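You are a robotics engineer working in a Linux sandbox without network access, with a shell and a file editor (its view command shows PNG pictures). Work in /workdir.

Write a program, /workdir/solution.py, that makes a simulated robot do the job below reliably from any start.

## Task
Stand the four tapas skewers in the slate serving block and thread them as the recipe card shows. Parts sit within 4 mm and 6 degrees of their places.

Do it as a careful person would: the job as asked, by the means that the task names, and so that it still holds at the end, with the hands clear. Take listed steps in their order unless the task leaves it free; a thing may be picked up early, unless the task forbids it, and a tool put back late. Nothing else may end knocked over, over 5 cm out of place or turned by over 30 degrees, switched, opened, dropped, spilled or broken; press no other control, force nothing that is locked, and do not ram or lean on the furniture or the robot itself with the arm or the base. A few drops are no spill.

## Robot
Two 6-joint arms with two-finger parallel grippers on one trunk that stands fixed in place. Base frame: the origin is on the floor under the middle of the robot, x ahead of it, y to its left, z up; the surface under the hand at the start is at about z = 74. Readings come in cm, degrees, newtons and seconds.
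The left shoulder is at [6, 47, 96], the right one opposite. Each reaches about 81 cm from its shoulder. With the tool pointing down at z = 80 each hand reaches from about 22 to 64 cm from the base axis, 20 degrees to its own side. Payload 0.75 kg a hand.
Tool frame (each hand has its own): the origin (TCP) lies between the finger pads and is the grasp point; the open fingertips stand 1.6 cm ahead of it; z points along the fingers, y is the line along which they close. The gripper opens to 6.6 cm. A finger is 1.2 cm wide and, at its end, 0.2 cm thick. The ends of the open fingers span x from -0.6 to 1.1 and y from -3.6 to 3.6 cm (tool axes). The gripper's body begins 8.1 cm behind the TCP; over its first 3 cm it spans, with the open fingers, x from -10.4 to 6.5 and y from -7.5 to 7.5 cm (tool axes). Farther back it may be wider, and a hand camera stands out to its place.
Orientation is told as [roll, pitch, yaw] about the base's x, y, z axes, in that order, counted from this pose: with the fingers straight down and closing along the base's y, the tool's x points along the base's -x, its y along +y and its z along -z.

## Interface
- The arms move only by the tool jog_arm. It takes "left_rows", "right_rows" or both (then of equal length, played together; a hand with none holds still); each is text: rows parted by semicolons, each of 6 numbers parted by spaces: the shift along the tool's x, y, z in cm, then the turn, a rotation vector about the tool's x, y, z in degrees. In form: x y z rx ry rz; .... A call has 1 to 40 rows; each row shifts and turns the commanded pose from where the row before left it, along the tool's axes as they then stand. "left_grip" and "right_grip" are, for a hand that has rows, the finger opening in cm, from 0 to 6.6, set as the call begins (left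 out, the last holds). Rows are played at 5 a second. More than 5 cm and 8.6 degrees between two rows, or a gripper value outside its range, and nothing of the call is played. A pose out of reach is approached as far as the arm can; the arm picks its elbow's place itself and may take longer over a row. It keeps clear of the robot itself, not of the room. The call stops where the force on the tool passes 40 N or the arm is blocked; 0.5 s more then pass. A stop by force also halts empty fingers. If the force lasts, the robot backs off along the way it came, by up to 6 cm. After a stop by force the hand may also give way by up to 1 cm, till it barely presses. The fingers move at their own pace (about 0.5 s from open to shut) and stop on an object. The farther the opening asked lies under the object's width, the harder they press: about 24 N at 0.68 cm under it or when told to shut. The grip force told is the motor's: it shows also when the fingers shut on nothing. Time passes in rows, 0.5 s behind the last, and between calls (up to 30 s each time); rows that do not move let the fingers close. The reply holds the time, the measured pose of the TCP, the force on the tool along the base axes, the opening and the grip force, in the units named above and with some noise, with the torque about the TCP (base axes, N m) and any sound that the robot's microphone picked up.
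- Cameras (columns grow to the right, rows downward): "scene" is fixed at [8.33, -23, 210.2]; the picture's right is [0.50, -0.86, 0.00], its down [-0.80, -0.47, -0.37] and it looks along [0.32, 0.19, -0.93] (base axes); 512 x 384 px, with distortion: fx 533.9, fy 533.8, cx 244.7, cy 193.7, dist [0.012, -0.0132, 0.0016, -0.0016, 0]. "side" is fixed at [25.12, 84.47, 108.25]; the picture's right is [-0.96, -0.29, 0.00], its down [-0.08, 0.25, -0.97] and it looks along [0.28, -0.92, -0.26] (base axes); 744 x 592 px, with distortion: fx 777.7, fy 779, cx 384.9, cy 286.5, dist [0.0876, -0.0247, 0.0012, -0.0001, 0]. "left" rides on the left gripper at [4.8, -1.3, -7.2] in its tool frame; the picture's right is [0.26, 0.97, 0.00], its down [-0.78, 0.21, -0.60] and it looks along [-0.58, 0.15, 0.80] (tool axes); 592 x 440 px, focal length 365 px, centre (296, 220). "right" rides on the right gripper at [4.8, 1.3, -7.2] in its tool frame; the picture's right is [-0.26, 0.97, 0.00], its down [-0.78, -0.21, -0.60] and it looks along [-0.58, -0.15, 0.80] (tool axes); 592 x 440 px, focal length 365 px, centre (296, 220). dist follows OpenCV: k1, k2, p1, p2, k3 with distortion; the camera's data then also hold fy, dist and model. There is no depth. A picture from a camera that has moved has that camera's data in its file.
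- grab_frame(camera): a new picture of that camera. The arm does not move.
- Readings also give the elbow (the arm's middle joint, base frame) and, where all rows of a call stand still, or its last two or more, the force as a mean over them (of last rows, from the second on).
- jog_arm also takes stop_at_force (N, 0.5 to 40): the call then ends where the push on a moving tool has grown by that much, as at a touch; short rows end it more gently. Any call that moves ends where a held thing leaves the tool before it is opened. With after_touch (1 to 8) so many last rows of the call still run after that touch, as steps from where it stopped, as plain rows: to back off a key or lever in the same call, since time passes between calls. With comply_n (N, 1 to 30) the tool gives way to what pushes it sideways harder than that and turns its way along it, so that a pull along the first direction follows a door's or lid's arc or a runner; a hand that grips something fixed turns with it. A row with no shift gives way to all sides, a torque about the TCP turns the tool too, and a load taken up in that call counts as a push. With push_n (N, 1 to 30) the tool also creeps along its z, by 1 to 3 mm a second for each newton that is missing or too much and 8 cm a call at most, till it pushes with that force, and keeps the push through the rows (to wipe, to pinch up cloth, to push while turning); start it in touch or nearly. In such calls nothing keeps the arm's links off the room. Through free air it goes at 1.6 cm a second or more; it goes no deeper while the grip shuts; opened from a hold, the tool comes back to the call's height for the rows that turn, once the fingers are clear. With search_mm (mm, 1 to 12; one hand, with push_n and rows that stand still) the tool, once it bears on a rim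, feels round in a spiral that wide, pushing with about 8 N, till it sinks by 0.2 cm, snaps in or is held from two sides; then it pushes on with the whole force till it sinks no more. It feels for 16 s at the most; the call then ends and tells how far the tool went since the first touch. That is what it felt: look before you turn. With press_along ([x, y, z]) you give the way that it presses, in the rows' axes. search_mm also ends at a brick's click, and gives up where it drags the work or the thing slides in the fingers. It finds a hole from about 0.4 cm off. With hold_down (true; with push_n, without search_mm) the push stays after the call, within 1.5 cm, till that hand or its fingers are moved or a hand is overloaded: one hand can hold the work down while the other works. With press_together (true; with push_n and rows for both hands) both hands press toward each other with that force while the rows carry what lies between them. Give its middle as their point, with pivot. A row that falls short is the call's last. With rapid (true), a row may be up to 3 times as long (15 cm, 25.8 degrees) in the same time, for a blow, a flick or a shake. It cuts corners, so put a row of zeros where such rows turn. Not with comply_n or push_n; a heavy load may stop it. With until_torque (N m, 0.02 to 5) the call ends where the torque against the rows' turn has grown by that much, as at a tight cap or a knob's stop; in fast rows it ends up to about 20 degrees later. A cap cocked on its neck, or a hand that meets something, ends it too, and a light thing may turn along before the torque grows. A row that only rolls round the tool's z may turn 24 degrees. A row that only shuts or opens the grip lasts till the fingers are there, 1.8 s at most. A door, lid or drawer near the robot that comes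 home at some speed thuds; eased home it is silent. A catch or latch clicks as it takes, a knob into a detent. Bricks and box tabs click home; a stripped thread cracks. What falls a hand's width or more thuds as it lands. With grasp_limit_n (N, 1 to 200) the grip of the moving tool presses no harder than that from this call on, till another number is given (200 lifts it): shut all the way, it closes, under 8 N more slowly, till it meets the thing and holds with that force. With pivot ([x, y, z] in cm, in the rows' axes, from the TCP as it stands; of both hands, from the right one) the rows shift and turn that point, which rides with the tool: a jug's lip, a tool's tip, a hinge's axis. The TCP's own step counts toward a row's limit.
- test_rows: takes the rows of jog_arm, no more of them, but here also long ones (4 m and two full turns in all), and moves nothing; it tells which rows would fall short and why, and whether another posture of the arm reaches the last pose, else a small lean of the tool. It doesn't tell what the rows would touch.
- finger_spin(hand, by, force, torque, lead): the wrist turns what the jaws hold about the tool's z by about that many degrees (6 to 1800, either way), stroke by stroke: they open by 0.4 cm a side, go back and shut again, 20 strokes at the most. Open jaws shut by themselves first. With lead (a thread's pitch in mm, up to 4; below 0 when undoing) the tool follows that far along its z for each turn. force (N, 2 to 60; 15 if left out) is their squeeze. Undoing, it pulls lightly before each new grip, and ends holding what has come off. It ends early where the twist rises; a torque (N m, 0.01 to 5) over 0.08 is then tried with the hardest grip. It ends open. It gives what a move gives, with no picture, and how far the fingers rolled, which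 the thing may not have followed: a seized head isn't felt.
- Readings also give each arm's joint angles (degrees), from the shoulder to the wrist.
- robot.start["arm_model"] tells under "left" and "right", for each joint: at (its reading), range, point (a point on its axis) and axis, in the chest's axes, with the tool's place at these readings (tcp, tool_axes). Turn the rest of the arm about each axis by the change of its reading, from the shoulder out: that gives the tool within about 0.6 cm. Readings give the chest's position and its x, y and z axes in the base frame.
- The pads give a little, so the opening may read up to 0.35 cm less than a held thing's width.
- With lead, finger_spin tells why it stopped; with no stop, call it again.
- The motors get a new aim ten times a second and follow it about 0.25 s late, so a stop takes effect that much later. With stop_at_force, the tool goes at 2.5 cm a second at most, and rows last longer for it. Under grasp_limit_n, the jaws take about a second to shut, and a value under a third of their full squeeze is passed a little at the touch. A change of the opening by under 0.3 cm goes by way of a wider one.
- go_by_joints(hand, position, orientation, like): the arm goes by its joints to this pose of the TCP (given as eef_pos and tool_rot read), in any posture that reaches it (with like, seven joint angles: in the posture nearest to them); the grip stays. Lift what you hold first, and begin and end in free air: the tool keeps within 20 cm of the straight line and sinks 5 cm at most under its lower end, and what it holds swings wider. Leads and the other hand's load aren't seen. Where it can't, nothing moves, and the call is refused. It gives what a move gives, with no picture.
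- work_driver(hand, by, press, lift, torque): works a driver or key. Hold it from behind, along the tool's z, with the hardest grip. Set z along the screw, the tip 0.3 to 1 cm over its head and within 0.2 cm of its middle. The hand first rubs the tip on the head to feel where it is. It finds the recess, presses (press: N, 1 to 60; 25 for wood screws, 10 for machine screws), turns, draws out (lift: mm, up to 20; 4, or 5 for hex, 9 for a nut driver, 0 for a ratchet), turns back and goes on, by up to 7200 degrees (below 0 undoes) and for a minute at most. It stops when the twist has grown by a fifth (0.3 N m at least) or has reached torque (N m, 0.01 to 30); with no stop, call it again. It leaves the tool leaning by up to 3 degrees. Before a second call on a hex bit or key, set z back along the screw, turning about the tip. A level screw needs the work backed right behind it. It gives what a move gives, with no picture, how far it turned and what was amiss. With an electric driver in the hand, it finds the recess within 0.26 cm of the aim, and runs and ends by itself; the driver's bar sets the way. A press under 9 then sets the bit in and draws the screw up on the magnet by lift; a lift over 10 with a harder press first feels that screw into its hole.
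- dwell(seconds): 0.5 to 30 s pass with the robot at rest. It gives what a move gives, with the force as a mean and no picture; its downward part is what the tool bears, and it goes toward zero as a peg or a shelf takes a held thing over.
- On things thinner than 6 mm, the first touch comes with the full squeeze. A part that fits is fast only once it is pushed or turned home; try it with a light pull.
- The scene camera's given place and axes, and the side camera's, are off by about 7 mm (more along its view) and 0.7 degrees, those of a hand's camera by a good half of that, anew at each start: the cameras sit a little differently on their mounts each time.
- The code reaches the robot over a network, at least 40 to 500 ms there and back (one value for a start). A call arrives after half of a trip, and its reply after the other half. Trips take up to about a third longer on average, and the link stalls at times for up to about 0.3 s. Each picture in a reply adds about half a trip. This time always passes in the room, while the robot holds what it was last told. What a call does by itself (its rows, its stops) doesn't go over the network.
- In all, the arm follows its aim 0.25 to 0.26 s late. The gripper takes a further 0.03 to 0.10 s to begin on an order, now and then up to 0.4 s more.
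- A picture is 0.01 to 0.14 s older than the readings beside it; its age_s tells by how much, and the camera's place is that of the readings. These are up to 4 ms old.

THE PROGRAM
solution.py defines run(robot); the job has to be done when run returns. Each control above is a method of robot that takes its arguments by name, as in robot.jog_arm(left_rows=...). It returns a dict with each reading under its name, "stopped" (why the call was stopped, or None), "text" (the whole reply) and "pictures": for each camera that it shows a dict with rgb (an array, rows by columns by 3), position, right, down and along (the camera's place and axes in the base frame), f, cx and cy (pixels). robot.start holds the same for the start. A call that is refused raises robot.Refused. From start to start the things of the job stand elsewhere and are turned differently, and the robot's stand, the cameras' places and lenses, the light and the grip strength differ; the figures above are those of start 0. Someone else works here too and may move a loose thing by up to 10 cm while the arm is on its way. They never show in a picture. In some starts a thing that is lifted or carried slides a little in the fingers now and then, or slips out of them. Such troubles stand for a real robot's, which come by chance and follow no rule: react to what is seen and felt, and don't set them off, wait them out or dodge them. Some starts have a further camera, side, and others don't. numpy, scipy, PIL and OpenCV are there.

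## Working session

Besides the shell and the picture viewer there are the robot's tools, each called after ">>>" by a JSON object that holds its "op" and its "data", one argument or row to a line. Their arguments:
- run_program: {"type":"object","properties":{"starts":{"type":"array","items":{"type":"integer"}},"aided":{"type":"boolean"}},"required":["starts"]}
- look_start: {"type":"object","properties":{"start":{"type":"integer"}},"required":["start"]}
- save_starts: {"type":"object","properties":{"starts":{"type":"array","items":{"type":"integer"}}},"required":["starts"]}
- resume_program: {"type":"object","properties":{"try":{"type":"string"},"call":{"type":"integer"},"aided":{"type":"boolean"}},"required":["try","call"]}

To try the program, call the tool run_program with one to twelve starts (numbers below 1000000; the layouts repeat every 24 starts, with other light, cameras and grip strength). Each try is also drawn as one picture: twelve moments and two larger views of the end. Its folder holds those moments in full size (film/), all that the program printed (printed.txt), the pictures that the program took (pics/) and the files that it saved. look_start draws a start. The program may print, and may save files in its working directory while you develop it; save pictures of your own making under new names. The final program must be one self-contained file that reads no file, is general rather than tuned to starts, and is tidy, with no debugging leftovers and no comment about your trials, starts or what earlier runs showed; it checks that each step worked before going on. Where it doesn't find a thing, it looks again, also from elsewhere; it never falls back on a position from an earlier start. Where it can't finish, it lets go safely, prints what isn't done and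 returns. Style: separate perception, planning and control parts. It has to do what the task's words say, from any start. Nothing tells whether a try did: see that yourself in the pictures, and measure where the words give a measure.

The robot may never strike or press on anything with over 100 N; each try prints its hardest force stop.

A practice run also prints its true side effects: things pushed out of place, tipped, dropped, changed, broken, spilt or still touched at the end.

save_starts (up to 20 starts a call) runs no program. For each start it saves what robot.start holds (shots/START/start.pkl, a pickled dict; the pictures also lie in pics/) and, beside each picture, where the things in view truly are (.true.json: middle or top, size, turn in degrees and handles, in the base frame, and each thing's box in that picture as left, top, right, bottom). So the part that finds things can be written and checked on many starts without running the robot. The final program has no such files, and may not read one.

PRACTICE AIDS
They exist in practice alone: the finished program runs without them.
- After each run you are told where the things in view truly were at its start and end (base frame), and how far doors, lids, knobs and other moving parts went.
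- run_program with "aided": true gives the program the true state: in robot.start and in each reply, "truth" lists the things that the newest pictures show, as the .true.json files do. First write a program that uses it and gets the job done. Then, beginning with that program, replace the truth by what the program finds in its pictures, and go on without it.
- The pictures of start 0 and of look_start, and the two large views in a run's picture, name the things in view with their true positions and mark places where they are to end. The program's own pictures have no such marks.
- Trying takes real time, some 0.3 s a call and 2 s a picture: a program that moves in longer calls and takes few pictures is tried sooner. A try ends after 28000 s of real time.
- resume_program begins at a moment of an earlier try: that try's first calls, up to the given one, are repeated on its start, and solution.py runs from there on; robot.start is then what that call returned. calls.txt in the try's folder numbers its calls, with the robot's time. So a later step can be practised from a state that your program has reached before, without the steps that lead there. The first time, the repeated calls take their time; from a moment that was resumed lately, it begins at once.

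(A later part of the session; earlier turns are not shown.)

```bash
cd /workdir && ls -la . src tools dev && wc -l src/* && ls runs
```

```text
.:
total 112
drwxr-xr-x 10 agent agent  4096 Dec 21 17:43 .
drwxr-xr-x 22 root  root   4096 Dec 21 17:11 ..
drwxr-xr-x  2 agent agent  4096 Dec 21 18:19 dev
drwxr-xr-x  2 agent agent  4096 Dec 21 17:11 pics
drwxr-xr-x 23 agent agent  4096 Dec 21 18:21 runs
drwxr-xr-x 28 agent agent  4096 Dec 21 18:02 shots
-rw-r--r--  1 agent agent 66714 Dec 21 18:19 solution.py
drwxr-xr-x  2 agent agent  4096 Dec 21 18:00 src
drwxr-xr-x  3 agent agent  4096 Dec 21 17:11 start0
drwxr-xr-x  2 agent agent  4096 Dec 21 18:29 tools
drwxr-xr-x  2 agent agent  4096 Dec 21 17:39 view

dev:
total 36
drwxr-xr-x  2 agent agent 4096 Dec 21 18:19 .
drwxr-xr-x 10 agent agent 4096 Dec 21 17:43 ..
-rw-r--r--  1 agent agent 1630 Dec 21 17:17 base0.py
-rw-r--r--  1 agent agent 2340 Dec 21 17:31 base1.py
-rw-r--r--  1 agent agent 8006 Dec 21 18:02 exp1.py
-rw-r--r--  1 agent agent 1888 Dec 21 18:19 exp2.py
-rw-r--r--  1 agent agent 1536 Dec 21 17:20 kin.py
-rw-r--r--  1 agent agent 1660 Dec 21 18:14 record.py

src:
total 96
drwxr-xr-x  2 agent agent  4096 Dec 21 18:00 .
drwxr-xr-x 10 agent agent  4096 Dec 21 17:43 ..
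-rw-r--r--  1 agent agent  7544 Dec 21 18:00 10_geometry.py
-rw-r--r--  1 agent agent  8140 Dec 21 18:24 20_models.py
-rw-r--r--  1 agent agent 10144 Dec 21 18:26 30_views.py
-rw-r--r--  1 agent agent  5188 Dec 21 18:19 32_fitting.py
-rw-r--r--  1 agent agent  7397 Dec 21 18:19 35_calibration.py
-rw-r--r--  1 agent agent  8641 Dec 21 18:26 38_finding.py
-rw-r--r--  1 agent agent  6493 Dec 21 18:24 40_room.py
-rw-r--r--  1 agent agent  4215 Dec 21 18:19 42_looks.py
-rw-r--r--  1 agent agent  5932 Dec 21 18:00 45_grasps.py
-rw-r--r--  1 agent agent  5573 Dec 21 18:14 50_arm.py

tools:
total 108
drwxr-xr-x  2 agent agent 4096 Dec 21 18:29 .
drwxr-xr-x 10 agent agent 4096 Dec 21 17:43 ..
-rw-r--r--  1 agent agent 4160 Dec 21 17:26 blockfit.py
-rw-r--r--  1 agent agent  147 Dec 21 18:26 both.sh
-rw-r--r--  1 agent agent  286 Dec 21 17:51 build.py
-rw-r--r--  1 agent agent  547 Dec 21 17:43 bulge.py
-rw-r--r--  1 agent agent 1199 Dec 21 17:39 calrun.py
-rw-r--r--  1 agent agent 1550 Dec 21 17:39 carve.py
-rw-r--r--  1 agent agent 2121 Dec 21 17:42 colors.py
-rw-r--r--  1 agent agent  412 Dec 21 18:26 edit.py
-rw-r--r--  1 agent agent 1986 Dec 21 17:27 errmodel.py
-rw-r--r--  1 agent agent 5156 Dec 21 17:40 fingerfit.py
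-rw-r--r--  1 agent agent 2196 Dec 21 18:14 lib.py
-rw-r--r--  1 agent agent  809 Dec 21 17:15 mont.py
-rw-r--r--  1 agent agent  625 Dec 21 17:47 rectify.py
-rw-r--r--  1 agent agent 2368 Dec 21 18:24 runlib.py
-rw-r--r--  1 agent agent 3238 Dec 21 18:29 shapefit.py
-rw-r--r--  1 agent agent  567 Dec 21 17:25 sysid.py
-rw-r--r--  1 agent agent  931 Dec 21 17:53 t_cal.py
-rw-r--r--  1 agent agent 1110 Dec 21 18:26 t_find.py
-rw-r--r--  1 agent agent  700 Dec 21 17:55 t_fit.py
-rw-r--r--  1 agent agent 1328 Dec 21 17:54 t_lag.py
-rw-r--r--  1 agent agent 1798 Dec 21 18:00 t_plan.py
-rw-r--r--  1 agent agent  703 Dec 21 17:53 t_scene.py
-rw-r--r--  1 agent agent  997 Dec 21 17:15 truth.py
  207 src/10_geometry.py
  157 src/20_models.py
  191 src/30_views.py
   95 src/32_fitting.py
  141 src/35_calibration.py
  171 src/38_finding.py
  119 src/40_room.py
   73 src/42_looks.py
  109 src/45_grasps.py
  111 src/50_arm.py
 1374 total
002_start1
004_start0
005_start19
005_start20
005_start5
006_start17
007_start10
009_start18
009_start20
010_start1
010_start11
010_start13
010_start14
010_start15
010_start16
010_start19
010_start2
010_start21
010_start22
010_start23
010_start6
```

```bash
cd /workdir && cat src/00* src/10_geometry.py src/20_models.py
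```

```text
import itertools
from collections import namedtuple

import cv2
import numpy as np
from scipy.spatial import ConvexHull, KDTree
from scipy.spatial.transform import Rotation

# =============================================================================
# Geometry: rigid frames (4 x 4 matrices; cm and radians) and the arm's linkage
# =============================================================================

UP = np.array([0.0, 0.0, 1.0])
HANDS = ("left", "right")
TOOL_DOWN = np.diag([-1.0, 1.0, -1.0])
SHOULDER = {"left": np.array([6.0, 47.0, 96.0]), "right": np.array([6.0, -47.0, 96.0])}
UPPER_ARM = np.array([5.955, 0.0, 30.0])
FOREARM = 30.0
HAND_LENGTH = 19.974
LINK_TO_TOOL = np.array([[0.0, 0.0, 1.0], [0.0, 1.0, 0.0], [-1.0, 0.0, 0.0]])


def unit(v):
    v = np.asarray(v, float)
    return v / np.maximum(np.linalg.norm(v, axis=-1, keepdims=True), 1e-12)


def about(axis, angle):
    """Rotation matrices about coordinate axis 0, 1 or 2."""
    angle = np.asarray(angle, float)
    i, j = (axis + 1) % 3, (axis + 2) % 3
    matrix = np.zeros(angle.shape + (3, 3))
    matrix[..., axis, axis] = 1.0
    matrix[..., i, i] = matrix[..., j, j] = np.cos(angle)
    matrix[..., j, i] = np.sin(angle)
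    matrix[..., i, j] = -np.sin(angle)
    return matrix


def turn(vector):
    return Rotation.from_rotvec(vector).as_matrix()


def turn_vector(matrix):
    return Rotation.from_matrix(matrix).as_rotvec()


def turn_between(a, b):
    """The smallest rotation that takes direction a to direction b."""
    axis = np.cross(a, b)
    return turn(unit(axis) * np.arctan2(np.linalg.norm(axis), np.dot(a, b)))


def frame(position=(0.0, 0.0, 0.0), rotation=np.eye(3)):
    position, rotation = np.asarray(position, float), np.asarray(rotation, float)
    pose = np.zeros(np.broadcast_shapes(position.shape[:-1], rotation.shape[:-2]) + (4, 4))
    pose[..., :3, :3], pose[..., :3, 3], pose[..., 3, 3] = rotation, position, 1.0
    return pose


def place(pose):
    return pose[..., :3, 3]


def axes(pose):
    return pose[..., :3, :3]


def inverse(pose):
    back = np.swapaxes(axes(pose), -1, -2)
    return frame(-(back @ place(pose)[..., None])[..., 0], back)


def carry(pose, points):
    """Points given in a frame (or in each of several), expressed outside it."""
    return points @ np.swapaxes(axes(pose), -1, -2) + place(pose)[..., None, :]


def shifted(pose, offset):
    return frame(place(pose) + offset, axes(pose))


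def nudge(twist):
    """The frame for a small turn (first three numbers) and shift (last three)."""
    return frame(twist[..., 3:], turn(twist[..., :3]))


def twist_of(pose):
    return np.concatenate([turn_vector(axes(pose)), place(pose)], axis=-1)


def between(start, end, fractions):
    """Poses on the straight way from start to end."""
    fractions = np.asarray(fractions, float)[:, None]
    swing = turn_vector(axes(end) @ axes(start).T)
    return frame(place(start) + fractions * (place(end) - place(start)), turn(fractions * swing) @ axes(start))


def gap(a, b):
    """Distance and angle between two poses."""
    return np.linalg.norm(place(a) - place(b)), np.linalg.norm(turn_vector(axes(a).T @ axes(b)))


def heading_of(vector):
    return np.arctan2(vector[..., 1], vector[..., 0])


def tilt_of(pose):
    """Angle between a frame's z axis and the vertical, whichever end is up."""
    return np.arccos(np.clip(np.abs(pose[..., 2, 2]), 0.0, 1.0))


def leaning(heading, lean, roll=0.0):
    """Tool axes with the fingers leaning from straight down toward a heading."""
    return about(2, heading) @ about(1, -np.asarray(lean, float)) @ TOOL_DOWN @ about(2, roll)


def pose_from_reading(position, angles):
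    return frame(position, Rotation.from_euler("xyz", angles, degrees=True).as_matrix() @ TOOL_DOWN)


def reading_angles(pose):
    return Rotation.from_matrix(axes(pose) @ TOOL_DOWN).as_euler("xyz", degrees=True)


def linkage(hand, joints):
    """Elbow, wrist, the forearm's axes and the tool's pose for given joint angles."""
    upper = about(2, joints[..., 0]) @ about(1, joints[..., 1])
    elbow = SHOULDER[hand] + upper @ UPPER_ARM
    fore = upper @ about(1, joints[..., 2])
    wrist = elbow + FOREARM * fore[..., 0]
    last = fore @ about(0, joints[..., 3]) @ about(1, joints[..., 4]) @ about(0, joints[..., 5])
    return elbow, wrist, fore, frame(wrist + HAND_LENGTH * last[..., 0], last @ LINK_TO_TOOL)


def forward(hand, joints):
    return linkage(hand, joints)[3]


def wrist_offset(hand, pose):
    return place(pose) - HAND_LENGTH * pose[..., :3, 2] - SHOULDER[hand]


def backward(hand, pose):
    """Joint angles (elbow up) for a tool pose; the arm is stretched where it is out of reach."""
    wrist = wrist_offset(hand, pose)
    span, upper = np.linalg.norm(wrist, axis=-1), np.linalg.norm(UPPER_ARM)
    waist = heading_of(wrist)
    rise = np.arcsin(wrist[..., 2] / span)
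    at_shoulder = np.arccos(np.clip((upper**2 + span**2 - FOREARM**2) / (2 * upper * span), -1, 1))
    at_wrist = np.arccos(np.clip((FOREARM**2 + span**2 - upper**2) / (2 * FOREARM * span), -1, 1))
    shoulder = np.arctan2(UPPER_ARM[2], UPPER_ARM[0]) - rise - at_shoulder
    droop = at_wrist - rise
    rest = np.swapaxes(about(2, waist) @ about(1, droop), -1, -2) @ axes(pose) @ LINK_TO_TOOL.T
    return np.stack([waist, shoulder, droop - shoulder, np.arctan2(rest[..., 1, 0], -rest[..., 2, 0]),
                     np.arccos(np.clip(rest[..., 0, 0], -1, 1)), np.arctan2(rest[..., 0, 1], rest[..., 0, 2])], -1)


def gravity_load(hand, joints):
    """The weight's torque on each joint, as a share of what it is with the arm stretched."""
    elbow, wrist, fore, tool = linkage(hand, joints)
    across = fore[..., 1]
    wrist_across = (fore @ about(0, joints[..., 3]))[..., 1]
    hand_mass = wrist + 0.45 * (place(tool) - wrist)
    fore_mass = 0.5 * (elbow + wrist)

    def torque(axis, pivot, mass_place):
        return np.sum(np.cross(mass_place - pivot, -UP) * axis, -1)

    base = SHOULDER[hand]
    load = np.zeros(joints.shape)
    load[..., 1] = (0.4 * torque(across, base, elbow) + 0.75 * torque(across, base, fore_mass)
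                    + torque(across, base, hand_mass)) / 115.0
    load[..., 2] = (0.75 * torque(across, elbow, fore_mass) + torque(across, elbow, hand_mass)) / 50.0
    load[..., 3] = torque(fore[..., 0], wrist, hand_mass) / 9.0
    load[..., 4] = torque(wrist_across, wrist, hand_mass) / 9.0
    return load


class Convex:
    """A convex body given by its corners."""

    def __init__(self, corners):
        self.corners = np.asarray(corners, float)
        planes = np.unique(ConvexHull(self.corners).equations.round(5), axis=0)
        self.normals, self.offsets = planes[:, :3], planes[:, 3]

    def distance(self, points):
        """A lower bound on the distance from the body; negative inside."""
        heights = self.normals @ points.reshape(-1, 3).T + self.offsets[:, None]
        return heights.max(0).reshape(points.shape[:-1])

    def cuts(self, eye, points, margin=0.0):
        """Whether the sight lines from an eye to points pass through the body."""
        start = eye @ self.normals.T + self.offsets - margin
        slope = (points - eye) @ self.normals.T
        slope = np.where(np.abs(slope) < 1e-9, 1e-9, slope)
        crossing = -start / slope
        enters = np.where(slope < 0, crossing, 0.0).max(-1)
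        leaves = np.where(slope > 0, crossing, 1.0).min(-1)
        return enters < leaves


def box_corners(x, y, z):
    return np.array(list(itertools.product(x, y, z)), float)




# =============================================================================
# Models: the recipe, the things on the table and the gripper
# =============================================================================

TABLE = 74.0
# The card's steps 3 to 5: one layer after another, each from the leftmost skewer to the rightmost.
RECIPE = (("chorizo", "gherkin", "chorizo", "gherkin"),
          ("manchego", "onion", "manchego", "onion"),
          ("olive", "tomato", "olive", "tomato"))
PIECES = ("chorizo", "gherkin", "manchego", "onion", "olive", "tomato")
SLABS = ("card", "block", "rack", "board")
BLOCK_HOLES = (-9.0, -3.0, 3.0, 9.0)
RACK_HOLES = (-6.3, -2.1, 2.1, 6.3)
# Heights on a skewer count from the middle of its collar.
PEG_END, COLLAR_TOP, SKEWER_TIP = -3.0, 1.0, 9.2
COLLAR_IN_BLOCK, COLLAR_IN_RACK = 4.4, 3.8
BORE = 0.4


def ring(radius, height=0.0, count=32):
    angles = np.arange(count) * 2 * np.pi / count
    return np.stack([radius * np.cos(angles), radius * np.sin(angles), np.full(count, height)], -1)


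def square(half, height, rounding=0.0):
    """Corners of a square with rounded corners."""
    quarter = ring(rounding, height, 16)[:5 if rounding else 1] + [half - rounding, half - rounding, 0.0]
    return np.concatenate([quarter @ about(2, k * np.pi / 2).T for k in range(4)])


def turned(profile, count=32):
    return np.concatenate([ring(radius, height, count) for radius, height in profile])


def spread(starts, ends, spacing):
    """Evenly spaced points on line segments, and the segment that each lies on."""
    counts = np.maximum(1, np.round(np.linalg.norm(ends - starts, axis=1) / spacing)).astype(int)
    owner = np.repeat(np.arange(len(starts)), counts)
    fraction = (np.arange(len(owner)) - np.repeat(np.cumsum(counts) - counts, counts) + 0.5) / counts[owner]
    return starts[owner] + fraction[:, None] * (ends - starts)[owner], owner


def mesh_edges(corners):
    """The edges of a convex body: their two ends and the normals of the faces on either side."""
    hull = ConvexHull(corners)
    face, slot = np.nonzero(hull.neighbors > np.arange(len(hull.simplices))[:, None])
    first, second = hull.equations[face, :3], hull.equations[hull.neighbors[face, slot], :3]
    bent = np.sum(first * second, 1) < 0.9999
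    starts, ends = corners[hull.simplices[face, (slot + 1) % 3]], corners[hull.simplices[face, (slot + 2) % 3]]
    return starts[bent], ends[bent], first[bent], second[bent]


class Shape:
    """A kind of thing: its convex parts, and points on the edges that can show in a picture.

    Marks are closed lines on a face (a bore's rim, a brass ring), each with that face's normal.
    """

    def __init__(self, name, parts, marks=(), spacing=0.12, creased=False):
        self.name, self.spacing = name, spacing
        self.parts = [Convex(corners) for corners in parts]
        self.corners = np.concatenate(parts)
        self.half = np.abs(self.corners).max(0)
        self.extent = np.linalg.norm(self.corners, axis=1).max()
        lines = [mesh_edges(corners) for corners in parts]
        lines += [(loop, np.roll(loop, -1, 0)) + (np.tile(normal, (len(loop), 1)),) * 2 for loop, normal in marks]
        starts, ends, first, second = (np.concatenate(column) for column in zip(*lines))
        source = np.repeat(np.arange(len(lines)), [len(line[0]) for line in lines])
        self.points, owner = spread(starts, ends, spacing)
        self.tangents, self.first, self.second = unit(ends - starts)[owner], first[owner], second[owner]
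        self.part = source[owner]
        self.marked = self.part >= len(parts)
        self.sharp = self.marked | (creased & (self.part == 0) & (np.sum(self.first * self.second, 1) < 0.7))
        self.skin = self.points[np.unique(np.round(self.points / 0.7), axis=0, return_index=True)[1]]
        self.beads = np.array([[0.0, 0.0, 0.0, self.extent]] if len(parts) == 1 else
                              [[0.0, 0.0, height, 0.7] for height in np.arange(PEG_END + 0.5, SKEWER_TIP)])


def bored(name, corners, rim):
    """A piece of food with a bore along its z axis."""
    top = corners[:, 2].max()
    return Shape(name, [corners], [(rim + top * UP, UP), (rim[::-1] - top * UP, -UP)])


def barrel(name, half_profile):
    profile = [(radius, side * height) for radius, height in half_profile for side in ((1, -1) if height else (1,))]
    return bored(name, turned(profile), ring(BORE))


def slab(name, length, width, height, marks=()):
    corners = box_corners((-length / 2, length / 2), (-width / 2, width / 2), (0.0, height))
    return Shape(name, [corners], marks, spacing=0.4, creased=True)


SHAPES = {shape.name: shape for shape in (
    barrel("chorizo", [(1.5, 0.0), (1.48, 0.4), (1.4, 0.65)]),
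    barrel("gherkin", [(1.2, 0.0), (1.18, 0.6), (1.1, 0.9)]),
    barrel("onion", [(1.1, 0.0), (1.06, 0.4), (0.95, 0.75), (0.8, 0.95)]),
    barrel("tomato", [(1.4, 0.0), (1.35, 0.5), (1.2, 0.95), (1.0, 1.2)]),
    barrel("olive", [(1.0, 0.0), (0.97, 0.5), (0.87, 0.95), (0.72, 1.2)]),
    bored("manchego", np.concatenate([square(half, side * height, 0.15) for side in (-1, 1)
                                      for half, height in ((1.0, 0.9), (0.9, 1.0))]), square(BORE, 0.0)),
    Shape("skewer", [turned([(0.7, 0.04 - COLLAR_TOP), (0.7, COLLAR_TOP - 0.04)]),
                     turned([(0.15, COLLAR_TOP), (0.15, SKEWER_TIP - 0.7), (0.02, SKEWER_TIP)], 16),
                     turned([(0.33, PEG_END), (0.33, -COLLAR_TOP)], 16)], creased=True),
    slab("block", 26.0, 8.0, 3.4, [(ring(0.77, 3.4) + [along, 0.0, 0.0], UP) for along in BLOCK_HOLES]),
    slab("rack", 16.8, 4.0, 2.3),
    slab("board", 19.0, 14.0, 1.2),
    Shape("card", [box_corners((0.0, 0.3), (-21.0, 21.0), (0.0, 29.7)) @ about(1, np.radians(30)).T],
          spacing=0.7, creased=True))}


class Thing:
    """Something on the table or in a hand, where it is believed to be."""

    def __init__(self, name, pose):
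        self.name, self.shape, self.pose = name, SHAPES[name], pose

    def bodies(self):
        return [(part, self.pose) for part in self.shape.parts]


# The finger on the tool's +y side, with y counted from its pad at the tip.
FINGER = np.array([[0.8, 0.0, 1.66], [-0.17, 0.0, 1.66], [0.8, 0.22, 1.66], [-0.17, 0.22, 1.66],
                   [1.9, 0.55, -4.0], [-2.2, 0.55, -4.0], [1.9, 2.62, -4.0], [-2.2, 2.62, -4.0]])
FINGER_ROOT = box_corners((-2.7, 2.7), (0.5, 3.0), (-8.1, -4.0))
# Stretches of the finger's outline as its hand's camera sees it, and the way that is outward there.
FINGER_OUTLINE = (((0.603, -0.002, 1.658), (0.023, -0.006, 1.652), (0.0, -1.0, 1.0), 8),
                  ((-0.252, 0.014, 1.424), (-1.992, 0.495, -3.435), (0.0, -1.0, 0.0), 30),
                  ((0.845, 0.315, 1.427), (1.371, 1.407, -1.136), (1.0, 0.0, 0.3), 24))
FINGER_BODIES = (Convex(FINGER), Convex(FINGER_ROOT))
# The fingers' rail, the hand camera, the bracket opposite it and the wrist.
PALM = (Convex(box_corners((-3.7, 3.7), (-7.7, 7.7), (-10.7, -7.5))),
        Convex(box_corners((3.0, 6.7), (-3.0, 3.0), (-10.7, -7.2))),
        Convex(np.concatenate([box_corners((-10.5, -3.0), (-2.8, 2.8), (-13.5, -9.3)),
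                               box_corners((-12.2,), (-2.8, 2.8), (-13.5, -11.0))])),
        Convex(box_corners((-4.5, 4.5), (-5.0, 5.0), (-23.0, -10.0))))
LIMB = Convex(box_corners((-4.0, 34.0), (-5.0, 5.0), (-5.0, 5.0)))
PEDESTAL = Convex(box_corners((-30.0, 18.5), (-80.0, 80.0), (0.0, 84.0)))
WIDEST = 6.6


def finger_frames(opening):
    """Where each finger is in the tool's frame; the second is the first one's mirror image."""
    return [frame((0.0, side * opening / 2, 0.0), np.diag([1.0, side, 1.0])) for side in (1.0, -1.0)]


def finger_bodies(tool, opening):
    return [(body, tool @ finger) for finger in finger_frames(opening) for body in FINGER_BODIES]


def arm_bodies(hand, joints, opening):
    elbow, _, fore, tool = linkage(hand, joints)
    upper = frame(SHOULDER[hand], turn_between(fore[:, 0], unit(elbow - SHOULDER[hand])) @ fore)
    return [(LIMB, upper), (LIMB, frame(elbow, fore))] + [(body, tool) for body in PALM] + finger_bodies(tool, opening)cat: 'src/00*': No such file or directory
```

```bash
cd /workdir && cat src/30_views.py src/32_fitting.py
```

```text
# =============================================================================
# Perception: pictures, colours and edges
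# =============================================================================

# Each colour is a stroke in the plane of log(red / green) and log(green / blue), counted from the
# table's wood: its two ends, its width, and the range of log brightness.
COLOURS = {"wood": ((-0.04, -0.05), (0.05, 0.1), 0.04, (-1.4, 0.5)),
           "block": ((-0.22, -0.37), (-0.04, -0.14), 0.06, (-1.8, 0.05)),
           "rack": ((0.15, -0.2), (0.35, 0.0), 0.08, (-2.0, -0.45)),
           "board": ((-0.2, -0.3), (-0.1, -0.15), 0.06, (-0.3, 0.9)),
           "card": ((-0.2, -0.3), (-0.08, -0.15), 0.06, (-0.2, 0.9)),
           "skewer": ((0.0, 0.0), (0.12, 0.2), 0.08, (-1.4, 0.6)),
           "onion": ((-0.2, -0.3), (-0.06, -0.06), 0.05, (-1.0, 0.9)),
           "manchego": ((-0.11, 0.05), (0.04, 0.45), 0.05, (-1.2, 0.8)),
           "olive": ((-0.2, 0.25), (-0.13, 0.8), 0.06, (-1.7, 0.5)),
           "gherkin": ((-0.22, 0.05), (-0.36, 0.45), 0.07, (-2.2, 0.6)),
           "chorizo": ((0.4, -0.22), (0.9, 0.05), 0.12, (-2.6, -0.1)),
           "tomato": ((0.95, -0.05), (1.35, 0.5), 0.14, (-2.6, -0.1))}
TONES = np.array([[0.0, 1.0, 0.0], [1.0, -1.0, 1.0], [0.0, 0.0, -1.0]], np.float32)
OPPONENTS = np.array([[0.35, 1.0, 0.7], [0.5, -1.0, 0.7], [0.15, 0.0, -1.4]], np.float32)


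def tones(rgb):
    """Log brightness, log(red / green) and log(green / blue)."""
    return np.log(np.asarray(rgb, np.float32) + 6.0) @ TONES


def likeness(tone, name):
    """From 0 to 1: how well tones, counted from the wood's, fit a thing's colour."""
    start, end, width, (darkest, brightest) = COLOURS[name]
    stroke = np.subtract(end, start, dtype=np.float32)
    hue = tone[..., 1:] - np.float32(start)
    hue = hue - np.clip(hue @ stroke / (stroke @ stroke), 0.0, 1.0)[..., None] * stroke
    light = tone[..., 0] - np.clip(tone[..., 0], darkest, brightest)
    return np.exp(-0.5 * (np.sum(hue * hue, -1) / width**2 + (light / 0.15) ** 2))


def commonest(tone):
    """The tone that most of the given ones gather round."""
    centre = np.median(tone, axis=0)
    for width in (0.15, 0.1, 0.07, 0.05):
        distance = np.linalg.norm(tone[:, 1:] - centre[1:], axis=1)
        centre = np.median(tone[distance <= max(width, np.percentile(distance, 10))], axis=0)
    return centre


def camera_pose(picture):
    left, _, right = np.linalg.svd(np.column_stack([picture["right"], picture["down"], picture["along"]]))
    return frame(picture["position"], left @ right)


class View:
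    """One picture, with its lens, the camera's pose and the bodies of the robot that are in the way."""

    def __init__(self, picture):
        self.rgb = cv2.GaussianBlur(np.ascontiguousarray(picture["rgb"]), (0, 0), 0.6)
        self.size = np.array(self.rgb.shape[1::-1])
        self.focal = np.array([picture["f"], picture.get("fy", picture["f"])])
        self.centre = np.array([picture["cx"], picture["cy"]]) - 0.5
        self.radial = picture.get("dist", (0.0, 0.0))[:2]
        self.pose = camera_pose(picture)
        self.wood = np.zeros(3, np.float32)
        self.screens = []
        self.joints = self.tool = self.opening = None

    def pixels(self, local):
        """Pixels of points in the camera's frame."""
        flat = np.clip(local[..., :2] / np.maximum(local[..., 2:], 1e-3), -3.0, 3.0)
        away = np.minimum(np.sum(flat * flat, -1, keepdims=True), 1.0)
        pixels = flat * (1.0 + self.radial[0] * away + self.radial[1] * away**2) * self.focal + self.centre
        return np.where(local[..., 2:] > 1.0, pixels, -1000.0)

    def project(self, points):
        return self.pixels((points - place(self.pose)) @ axes(self.pose))

    def scale(self, point):
        """Pixels to the centimetre at a point."""
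        return self.focal[0] / max(2.0, (point - place(self.pose)) @ self.pose[:3, 2])

    def within(self, pixels, border=3.0):
        return np.all((pixels > border) & (pixels < self.size - 1 - border), -1)

    def shows(self, points, bodies=(), margin=0.15):
        """Whether points are in the picture, with neither the robot nor the given bodies before them."""
        seen = self.within(self.project(points))
        for group, beyond in ((self.screens, abs(margin)), (bodies, margin)):
            for body, pose in group:
                if seen.any():
                    local = (np.vstack([place(self.pose), points[seen]]) - place(pose)) @ axes(pose)
                    seen[seen] = ~body.cuts(local[0], local[1:], beyond)
        return seen

    def sample(self, pixels, image=None):
        """The colours (or another image's values) at any array of pixels."""
        image = self.rgb if image is None else image
        count = pixels[..., 0].size
        grid = np.zeros((count // 1024 + 1, 1024, 2), np.float32)
        grid.reshape(-1, 2)[:count] = pixels.reshape(-1, 2)
        values = cv2.remap(image, grid, None, cv2.INTER_LINEAR, borderMode=cv2.BORDER_REPLICATE)
        values = values.reshape((-1,) + image.shape[2:])[:count]
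        return values.reshape(pixels.shape[:-1] + image.shape[2:]).astype(np.float32)

    def tone(self, pixels):
        return tones(self.sample(pixels)) - self.wood

    def contrast(self, pixels, normals):
        """The strength of an edge at each pixel, across the given normals."""
        ahead, behind = self.sample(pixels + 1.2 * normals), self.sample(pixels - 1.2 * normals)
        return np.linalg.norm((ahead - behind) @ OPPONENTS, axis=-1) / (0.25 * (ahead + behind).max(-1) + 15.0)

    def find_edges(self, pixels, normals, reach):
        """The offset of the clearest edge near each pixel along its normal, and that edge's strength."""
        step = 0.5 if reach <= 6 else 1.0
        offsets = np.arange(-reach - 3 * step, reach + 3.1 * step, step)
        across = pixels[:, None] + offsets[:, None] * normals[:, None]
        along = (normals[:, ::-1] * [1.0, -1.0])[:, None]
        profile = sum(self.sample(across + side * along) for side in (-1.5, 0.0, 1.5)) / 3.0
        change = (profile[:, 4:] + profile[:, 3:-1] - profile[:, 1:-3] - profile[:, :-4]) @ OPPONENTS
        slope = np.linalg.norm(change, axis=-1) * 0.4 / step
        strength = slope / (0.5 * profile[:, 2:-2].max(-1) + 15.0)
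        offsets = offsets[3:-3]
        peaks = (slope[:, 1:-1] >= slope[:, :-2]) & (slope[:, 1:-1] > slope[:, 2:])
        merit = peaks * np.sqrt(strength[:, 1:-1]) * np.exp(-0.7 * (offsets / reach) ** 2)
        rows, best = np.arange(len(pixels)), merit.argmax(1)
        before, top, after = (slope[rows, best + k] for k in range(3))
        fraction = np.clip(0.5 * (before - after) / np.minimum(before - 2 * top + after, -1e-6), -0.5, 0.5)
        return offsets[best] + step * fraction, strength[rows, best + 1] * peaks[rows, best]


Outline = namedtuple("Outline", "points pixels normals zooms outer marked")
Sighting = namedtuple("Sighting", "points pixels normals weights")
FAINTEST_EDGE = 0.06


def outline(shape, pose, view, bodies=()):
    """Points of a thing (in its own frame) that should show as edges, with their pixels and normals.

    The zoom of a point tells how much nearer to the camera it is than the thing's origin.
    """
    seen_from = inverse(view.pose) @ pose
    eye = place(inverse(seen_from))
    sight = unit(eye - shape.points)
    first, second = np.sum(shape.first * sight, 1), np.sum(shape.second * sight, 1)
    outer = (first > 0) != (second > 0)
    index = np.flatnonzero(outer | (shape.sharp & (np.minimum(first, second) > 0.17)))
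    pixels = view.pixels(carry(seen_from, shape.points[index]))
    inside = view.within(pixels)
    index, pixels = index[inside], pixels[inside]
    if len(index):
        cells = np.floor(pixels / max(2.0, shape.spacing * view.scale(place(pose))))
        index = index[np.unique(cells @ [1.0, 1000.0], return_index=True)[1]]
        index = index[view.shows(carry(pose, shape.points[index]), bodies)]
    for number, part in enumerate(shape.parts if len(shape.parts) > 1 else ()):
        index = index[(shape.part[index] == number) | ~part.cuts(eye, shape.points[index], 0.04)]
    across = np.cross(shape.tangents[index], sight[index])
    outward = shape.first[index] * np.abs(second[index, None]) + shape.second[index] * np.abs(first[index, None])
    across = np.where(outer[index, None], outward, across)
    local = carry(seen_from, shape.points[index])
    return Outline(shape.points[index], view.pixels(local), unit(across @ axes(seen_from)[:2].T),
                   np.clip(seen_from[2, 3] / local[:, 2:], 1.0, 4.0), outer[index], shape.marked[index])


def sight_edges(view, lines, reach, shift=(0.0, 0.0)):
    """Where the edges of an outline are found in the picture."""
    pixels = lines.pixels + shift
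    offsets, strength = view.find_edges(pixels, lines.normals * lines.zooms, reach)
    weights = np.clip((strength - FAINTEST_EDGE) / (2 * FAINTEST_EDGE), 0.0, 1.0)
    return Sighting(lines.points, pixels + offsets[:, None] * lines.normals * lines.zooms,
                    lines.normals / lines.zooms, weights)


def misses(view, seen_from, sighting):
    """Pixels by which a thing, posed so in the camera's frame, misses its sighted edges."""
    return np.sum((view.pixels(carry(seen_from, sighting.points)) - sighting.pixels) * sighting.normals, -1)


def settle(residuals, start, spread, weights, softness, rounds=3):
    """Robust least squares about a start that is known to within the given spreads.

    The function takes a stack of parameter vectors. Returns the parameters and their covariance.
    """
    values, steps = np.array(start, float), 1e-4 * np.eye(len(start))
    for _ in range(rounds):
        probes = residuals(np.vstack([values, values + steps]))
        slopes = (probes[1:] - probes[0]) / 1e-4
        trust = weights / (1.0 + (probes[0] / softness) ** 2) / softness**2
        normal = (slopes * trust) @ slopes.T + np.diag(1.0 / spread**2)
        values -= np.linalg.solve(normal, slopes @ (trust * probes[0]) + values / spread**2)
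    return values, np.linalg.inv(normal)


# =============================================================================
# Perception: fitting a thing's pose to pictures
# =============================================================================

Fit = namedtuple("Fit", "pose edges colour views doubt")


def leeway(tilt, yaw, sideways, height):
    """How far a pose may be off: turns in degrees and shifts in cm."""
    return np.array([*np.radians([tilt, tilt, yaw]), sideways, sideways, height]) + 1e-4


def best_shift(view, thing, lines, reach):
    """The shift in the picture, up to a reach in pixels, at which an outline fits best."""
    some = slice(None, None, max(1, len(lines.pixels) // 60))
    pixels, normals, outer = lines.pixels[some], lines.normals[some], lines.outer[some]
    depth = np.clip(0.25 * view.scale(place(thing.pose)), 2.0, 5.0) * normals[outer]
    shift, step = np.zeros(2), max(1.0, reach / 10)
    while step >= 0.7:
        steps = np.arange(-(reach // step), reach // step + 1) * step
        shifts = shift + np.stack(np.meshgrid(steps, steps), -1).reshape(-1, 2)
        at = pixels + shifts[:, None]
        seen = view.within(at)
        contrast = view.contrast(at, normals * max(1.0, step / 2.5))
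        merit = np.mean(contrast / (contrast + 2 * FAINTEST_EDGE) * seen, 1)
        if outer.any() and thing.name != "skewer":
            wide = depth * max(1.0, step / 3)
            inside, outside = (likeness(view.tone(at[:, outer] + side * wide), thing.name) for side in (-1, 1))
            merit += 0.6 * np.mean((inside - outside) * seen[:, outer], 1)
        shift, reach, step = shifts[merit.argmax()], step, step / 2
    return shift


def edges_shown(thing, view, lines, shift=(0.0, 0.0)):
    """From 0 to 1 for each point of an outline: whether the picture has an edge there."""
    offsets, strength = view.find_edges(lines.pixels + shift, lines.normals * lines.zooms, 3)
    tolerance = max(1.0, 0.05 * view.scale(place(thing.pose)))
    return np.clip(strength / FAINTEST_EDGE - 1.0, 0.0, 1.0) * np.exp(-0.5 * (offsets / tolerance) ** 2)


def colour_shown(thing, view, lines, shift):
    """From 0 to 1 for each point of an outline: whether the thing's colour lies inside it."""
    depth = np.clip(0.3 * view.scale(place(thing.pose)), 2.0, 8.0)
    return likeness(view.tone((lines.pixels + shift - depth * lines.normals)[lines.outer]), thing.name)


def agreement(thing, view, bodies=()):
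    """The share of a thing's expected edges that a view shows; 0 if too few are in sight."""
    lines = outline(thing.shape, thing.pose, view, bodies)
    return np.mean(edges_shown(thing, view, lines)) if len(lines.points) >= 8 else 0.0


def fit(thing, views, spread, search=0.0, bodies=(), slack=0.03, basis=np.eye(3), reaches=(0.25, 0.14, 0.08)):
    """The pose near a thing's believed one that best fits the edges in some views.

    The spread tells how far the belief may be off along the basis' axes, the search how far to look
    for the thing in each picture and the slack how far each camera may be off, both in cm.
    """
    pivot = frame(place(thing.pose), basis)
    relative = inverse(pivot) @ thing.pose
    trial, shifts = Thing(thing.name, thing.pose), {}
    for view in views:
        lines = outline(thing.shape, thing.pose, view, bodies)
        if len(lines.points) >= 10:
            reach = search * view.scale(place(thing.pose))
            shifts[view] = best_shift(view, thing, lines, reach) if search else np.zeros(2)
    views = list(shifts)
    if not views:
        return Fit(thing.pose, 0.0, 0.0, 0, spread)
    scales = np.array([view.scale(place(thing.pose)) for view in views])
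    spread = np.concatenate([spread, np.repeat(0.4 + slack * scales, 2)])
    values = np.zeros(len(spread))
    for reach in reaches:
        sightings = [sight_edges(view, outline(thing.shape, trial.pose, view, bodies), max(2.0, reach * scale),
                                 shifts[view]) for view, scale in zip(views, scales)]
        if not values.any():
            values[6:] = np.concatenate(list(shifts.values()))

        def residuals(probe):
            pose = pivot @ nudge(probe[:, :6]) @ relative
            return np.concatenate([misses(view, inverse(view.pose) @ pose, sighting)
                                   + probe[:, 6 + 2 * k:8 + 2 * k] @ sighting.normals.T
                                   for k, (view, sighting) in enumerate(zip(views, sightings))], -1)

        weights = np.concatenate([0.3 * sighting.weights for sighting in sightings])
        values, covariance = settle(residuals, values, spread, weights, max(0.6, 0.3 * reach * scales.mean()))
        trial.pose = pivot @ nudge(values[:6]) @ relative
        shifts = dict(zip(views, values[6:].reshape(-1, 2)))
    shown = [(view, outline(thing.shape, trial.pose, view, bodies)) for view in views]
    edges = np.concatenate([edges_shown(trial, view, lines, shifts[view]) for view, lines in shown])
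    colour = np.concatenate([colour_shown(trial, view, lines, shifts[view]) for view, lines in shown])
    return Fit(trial.pose, edges.sum() / (len(edges) + 3), colour.sum() / (len(colour) + 1), len(views),
               np.sqrt(np.diag(covariance)[:6]))
```

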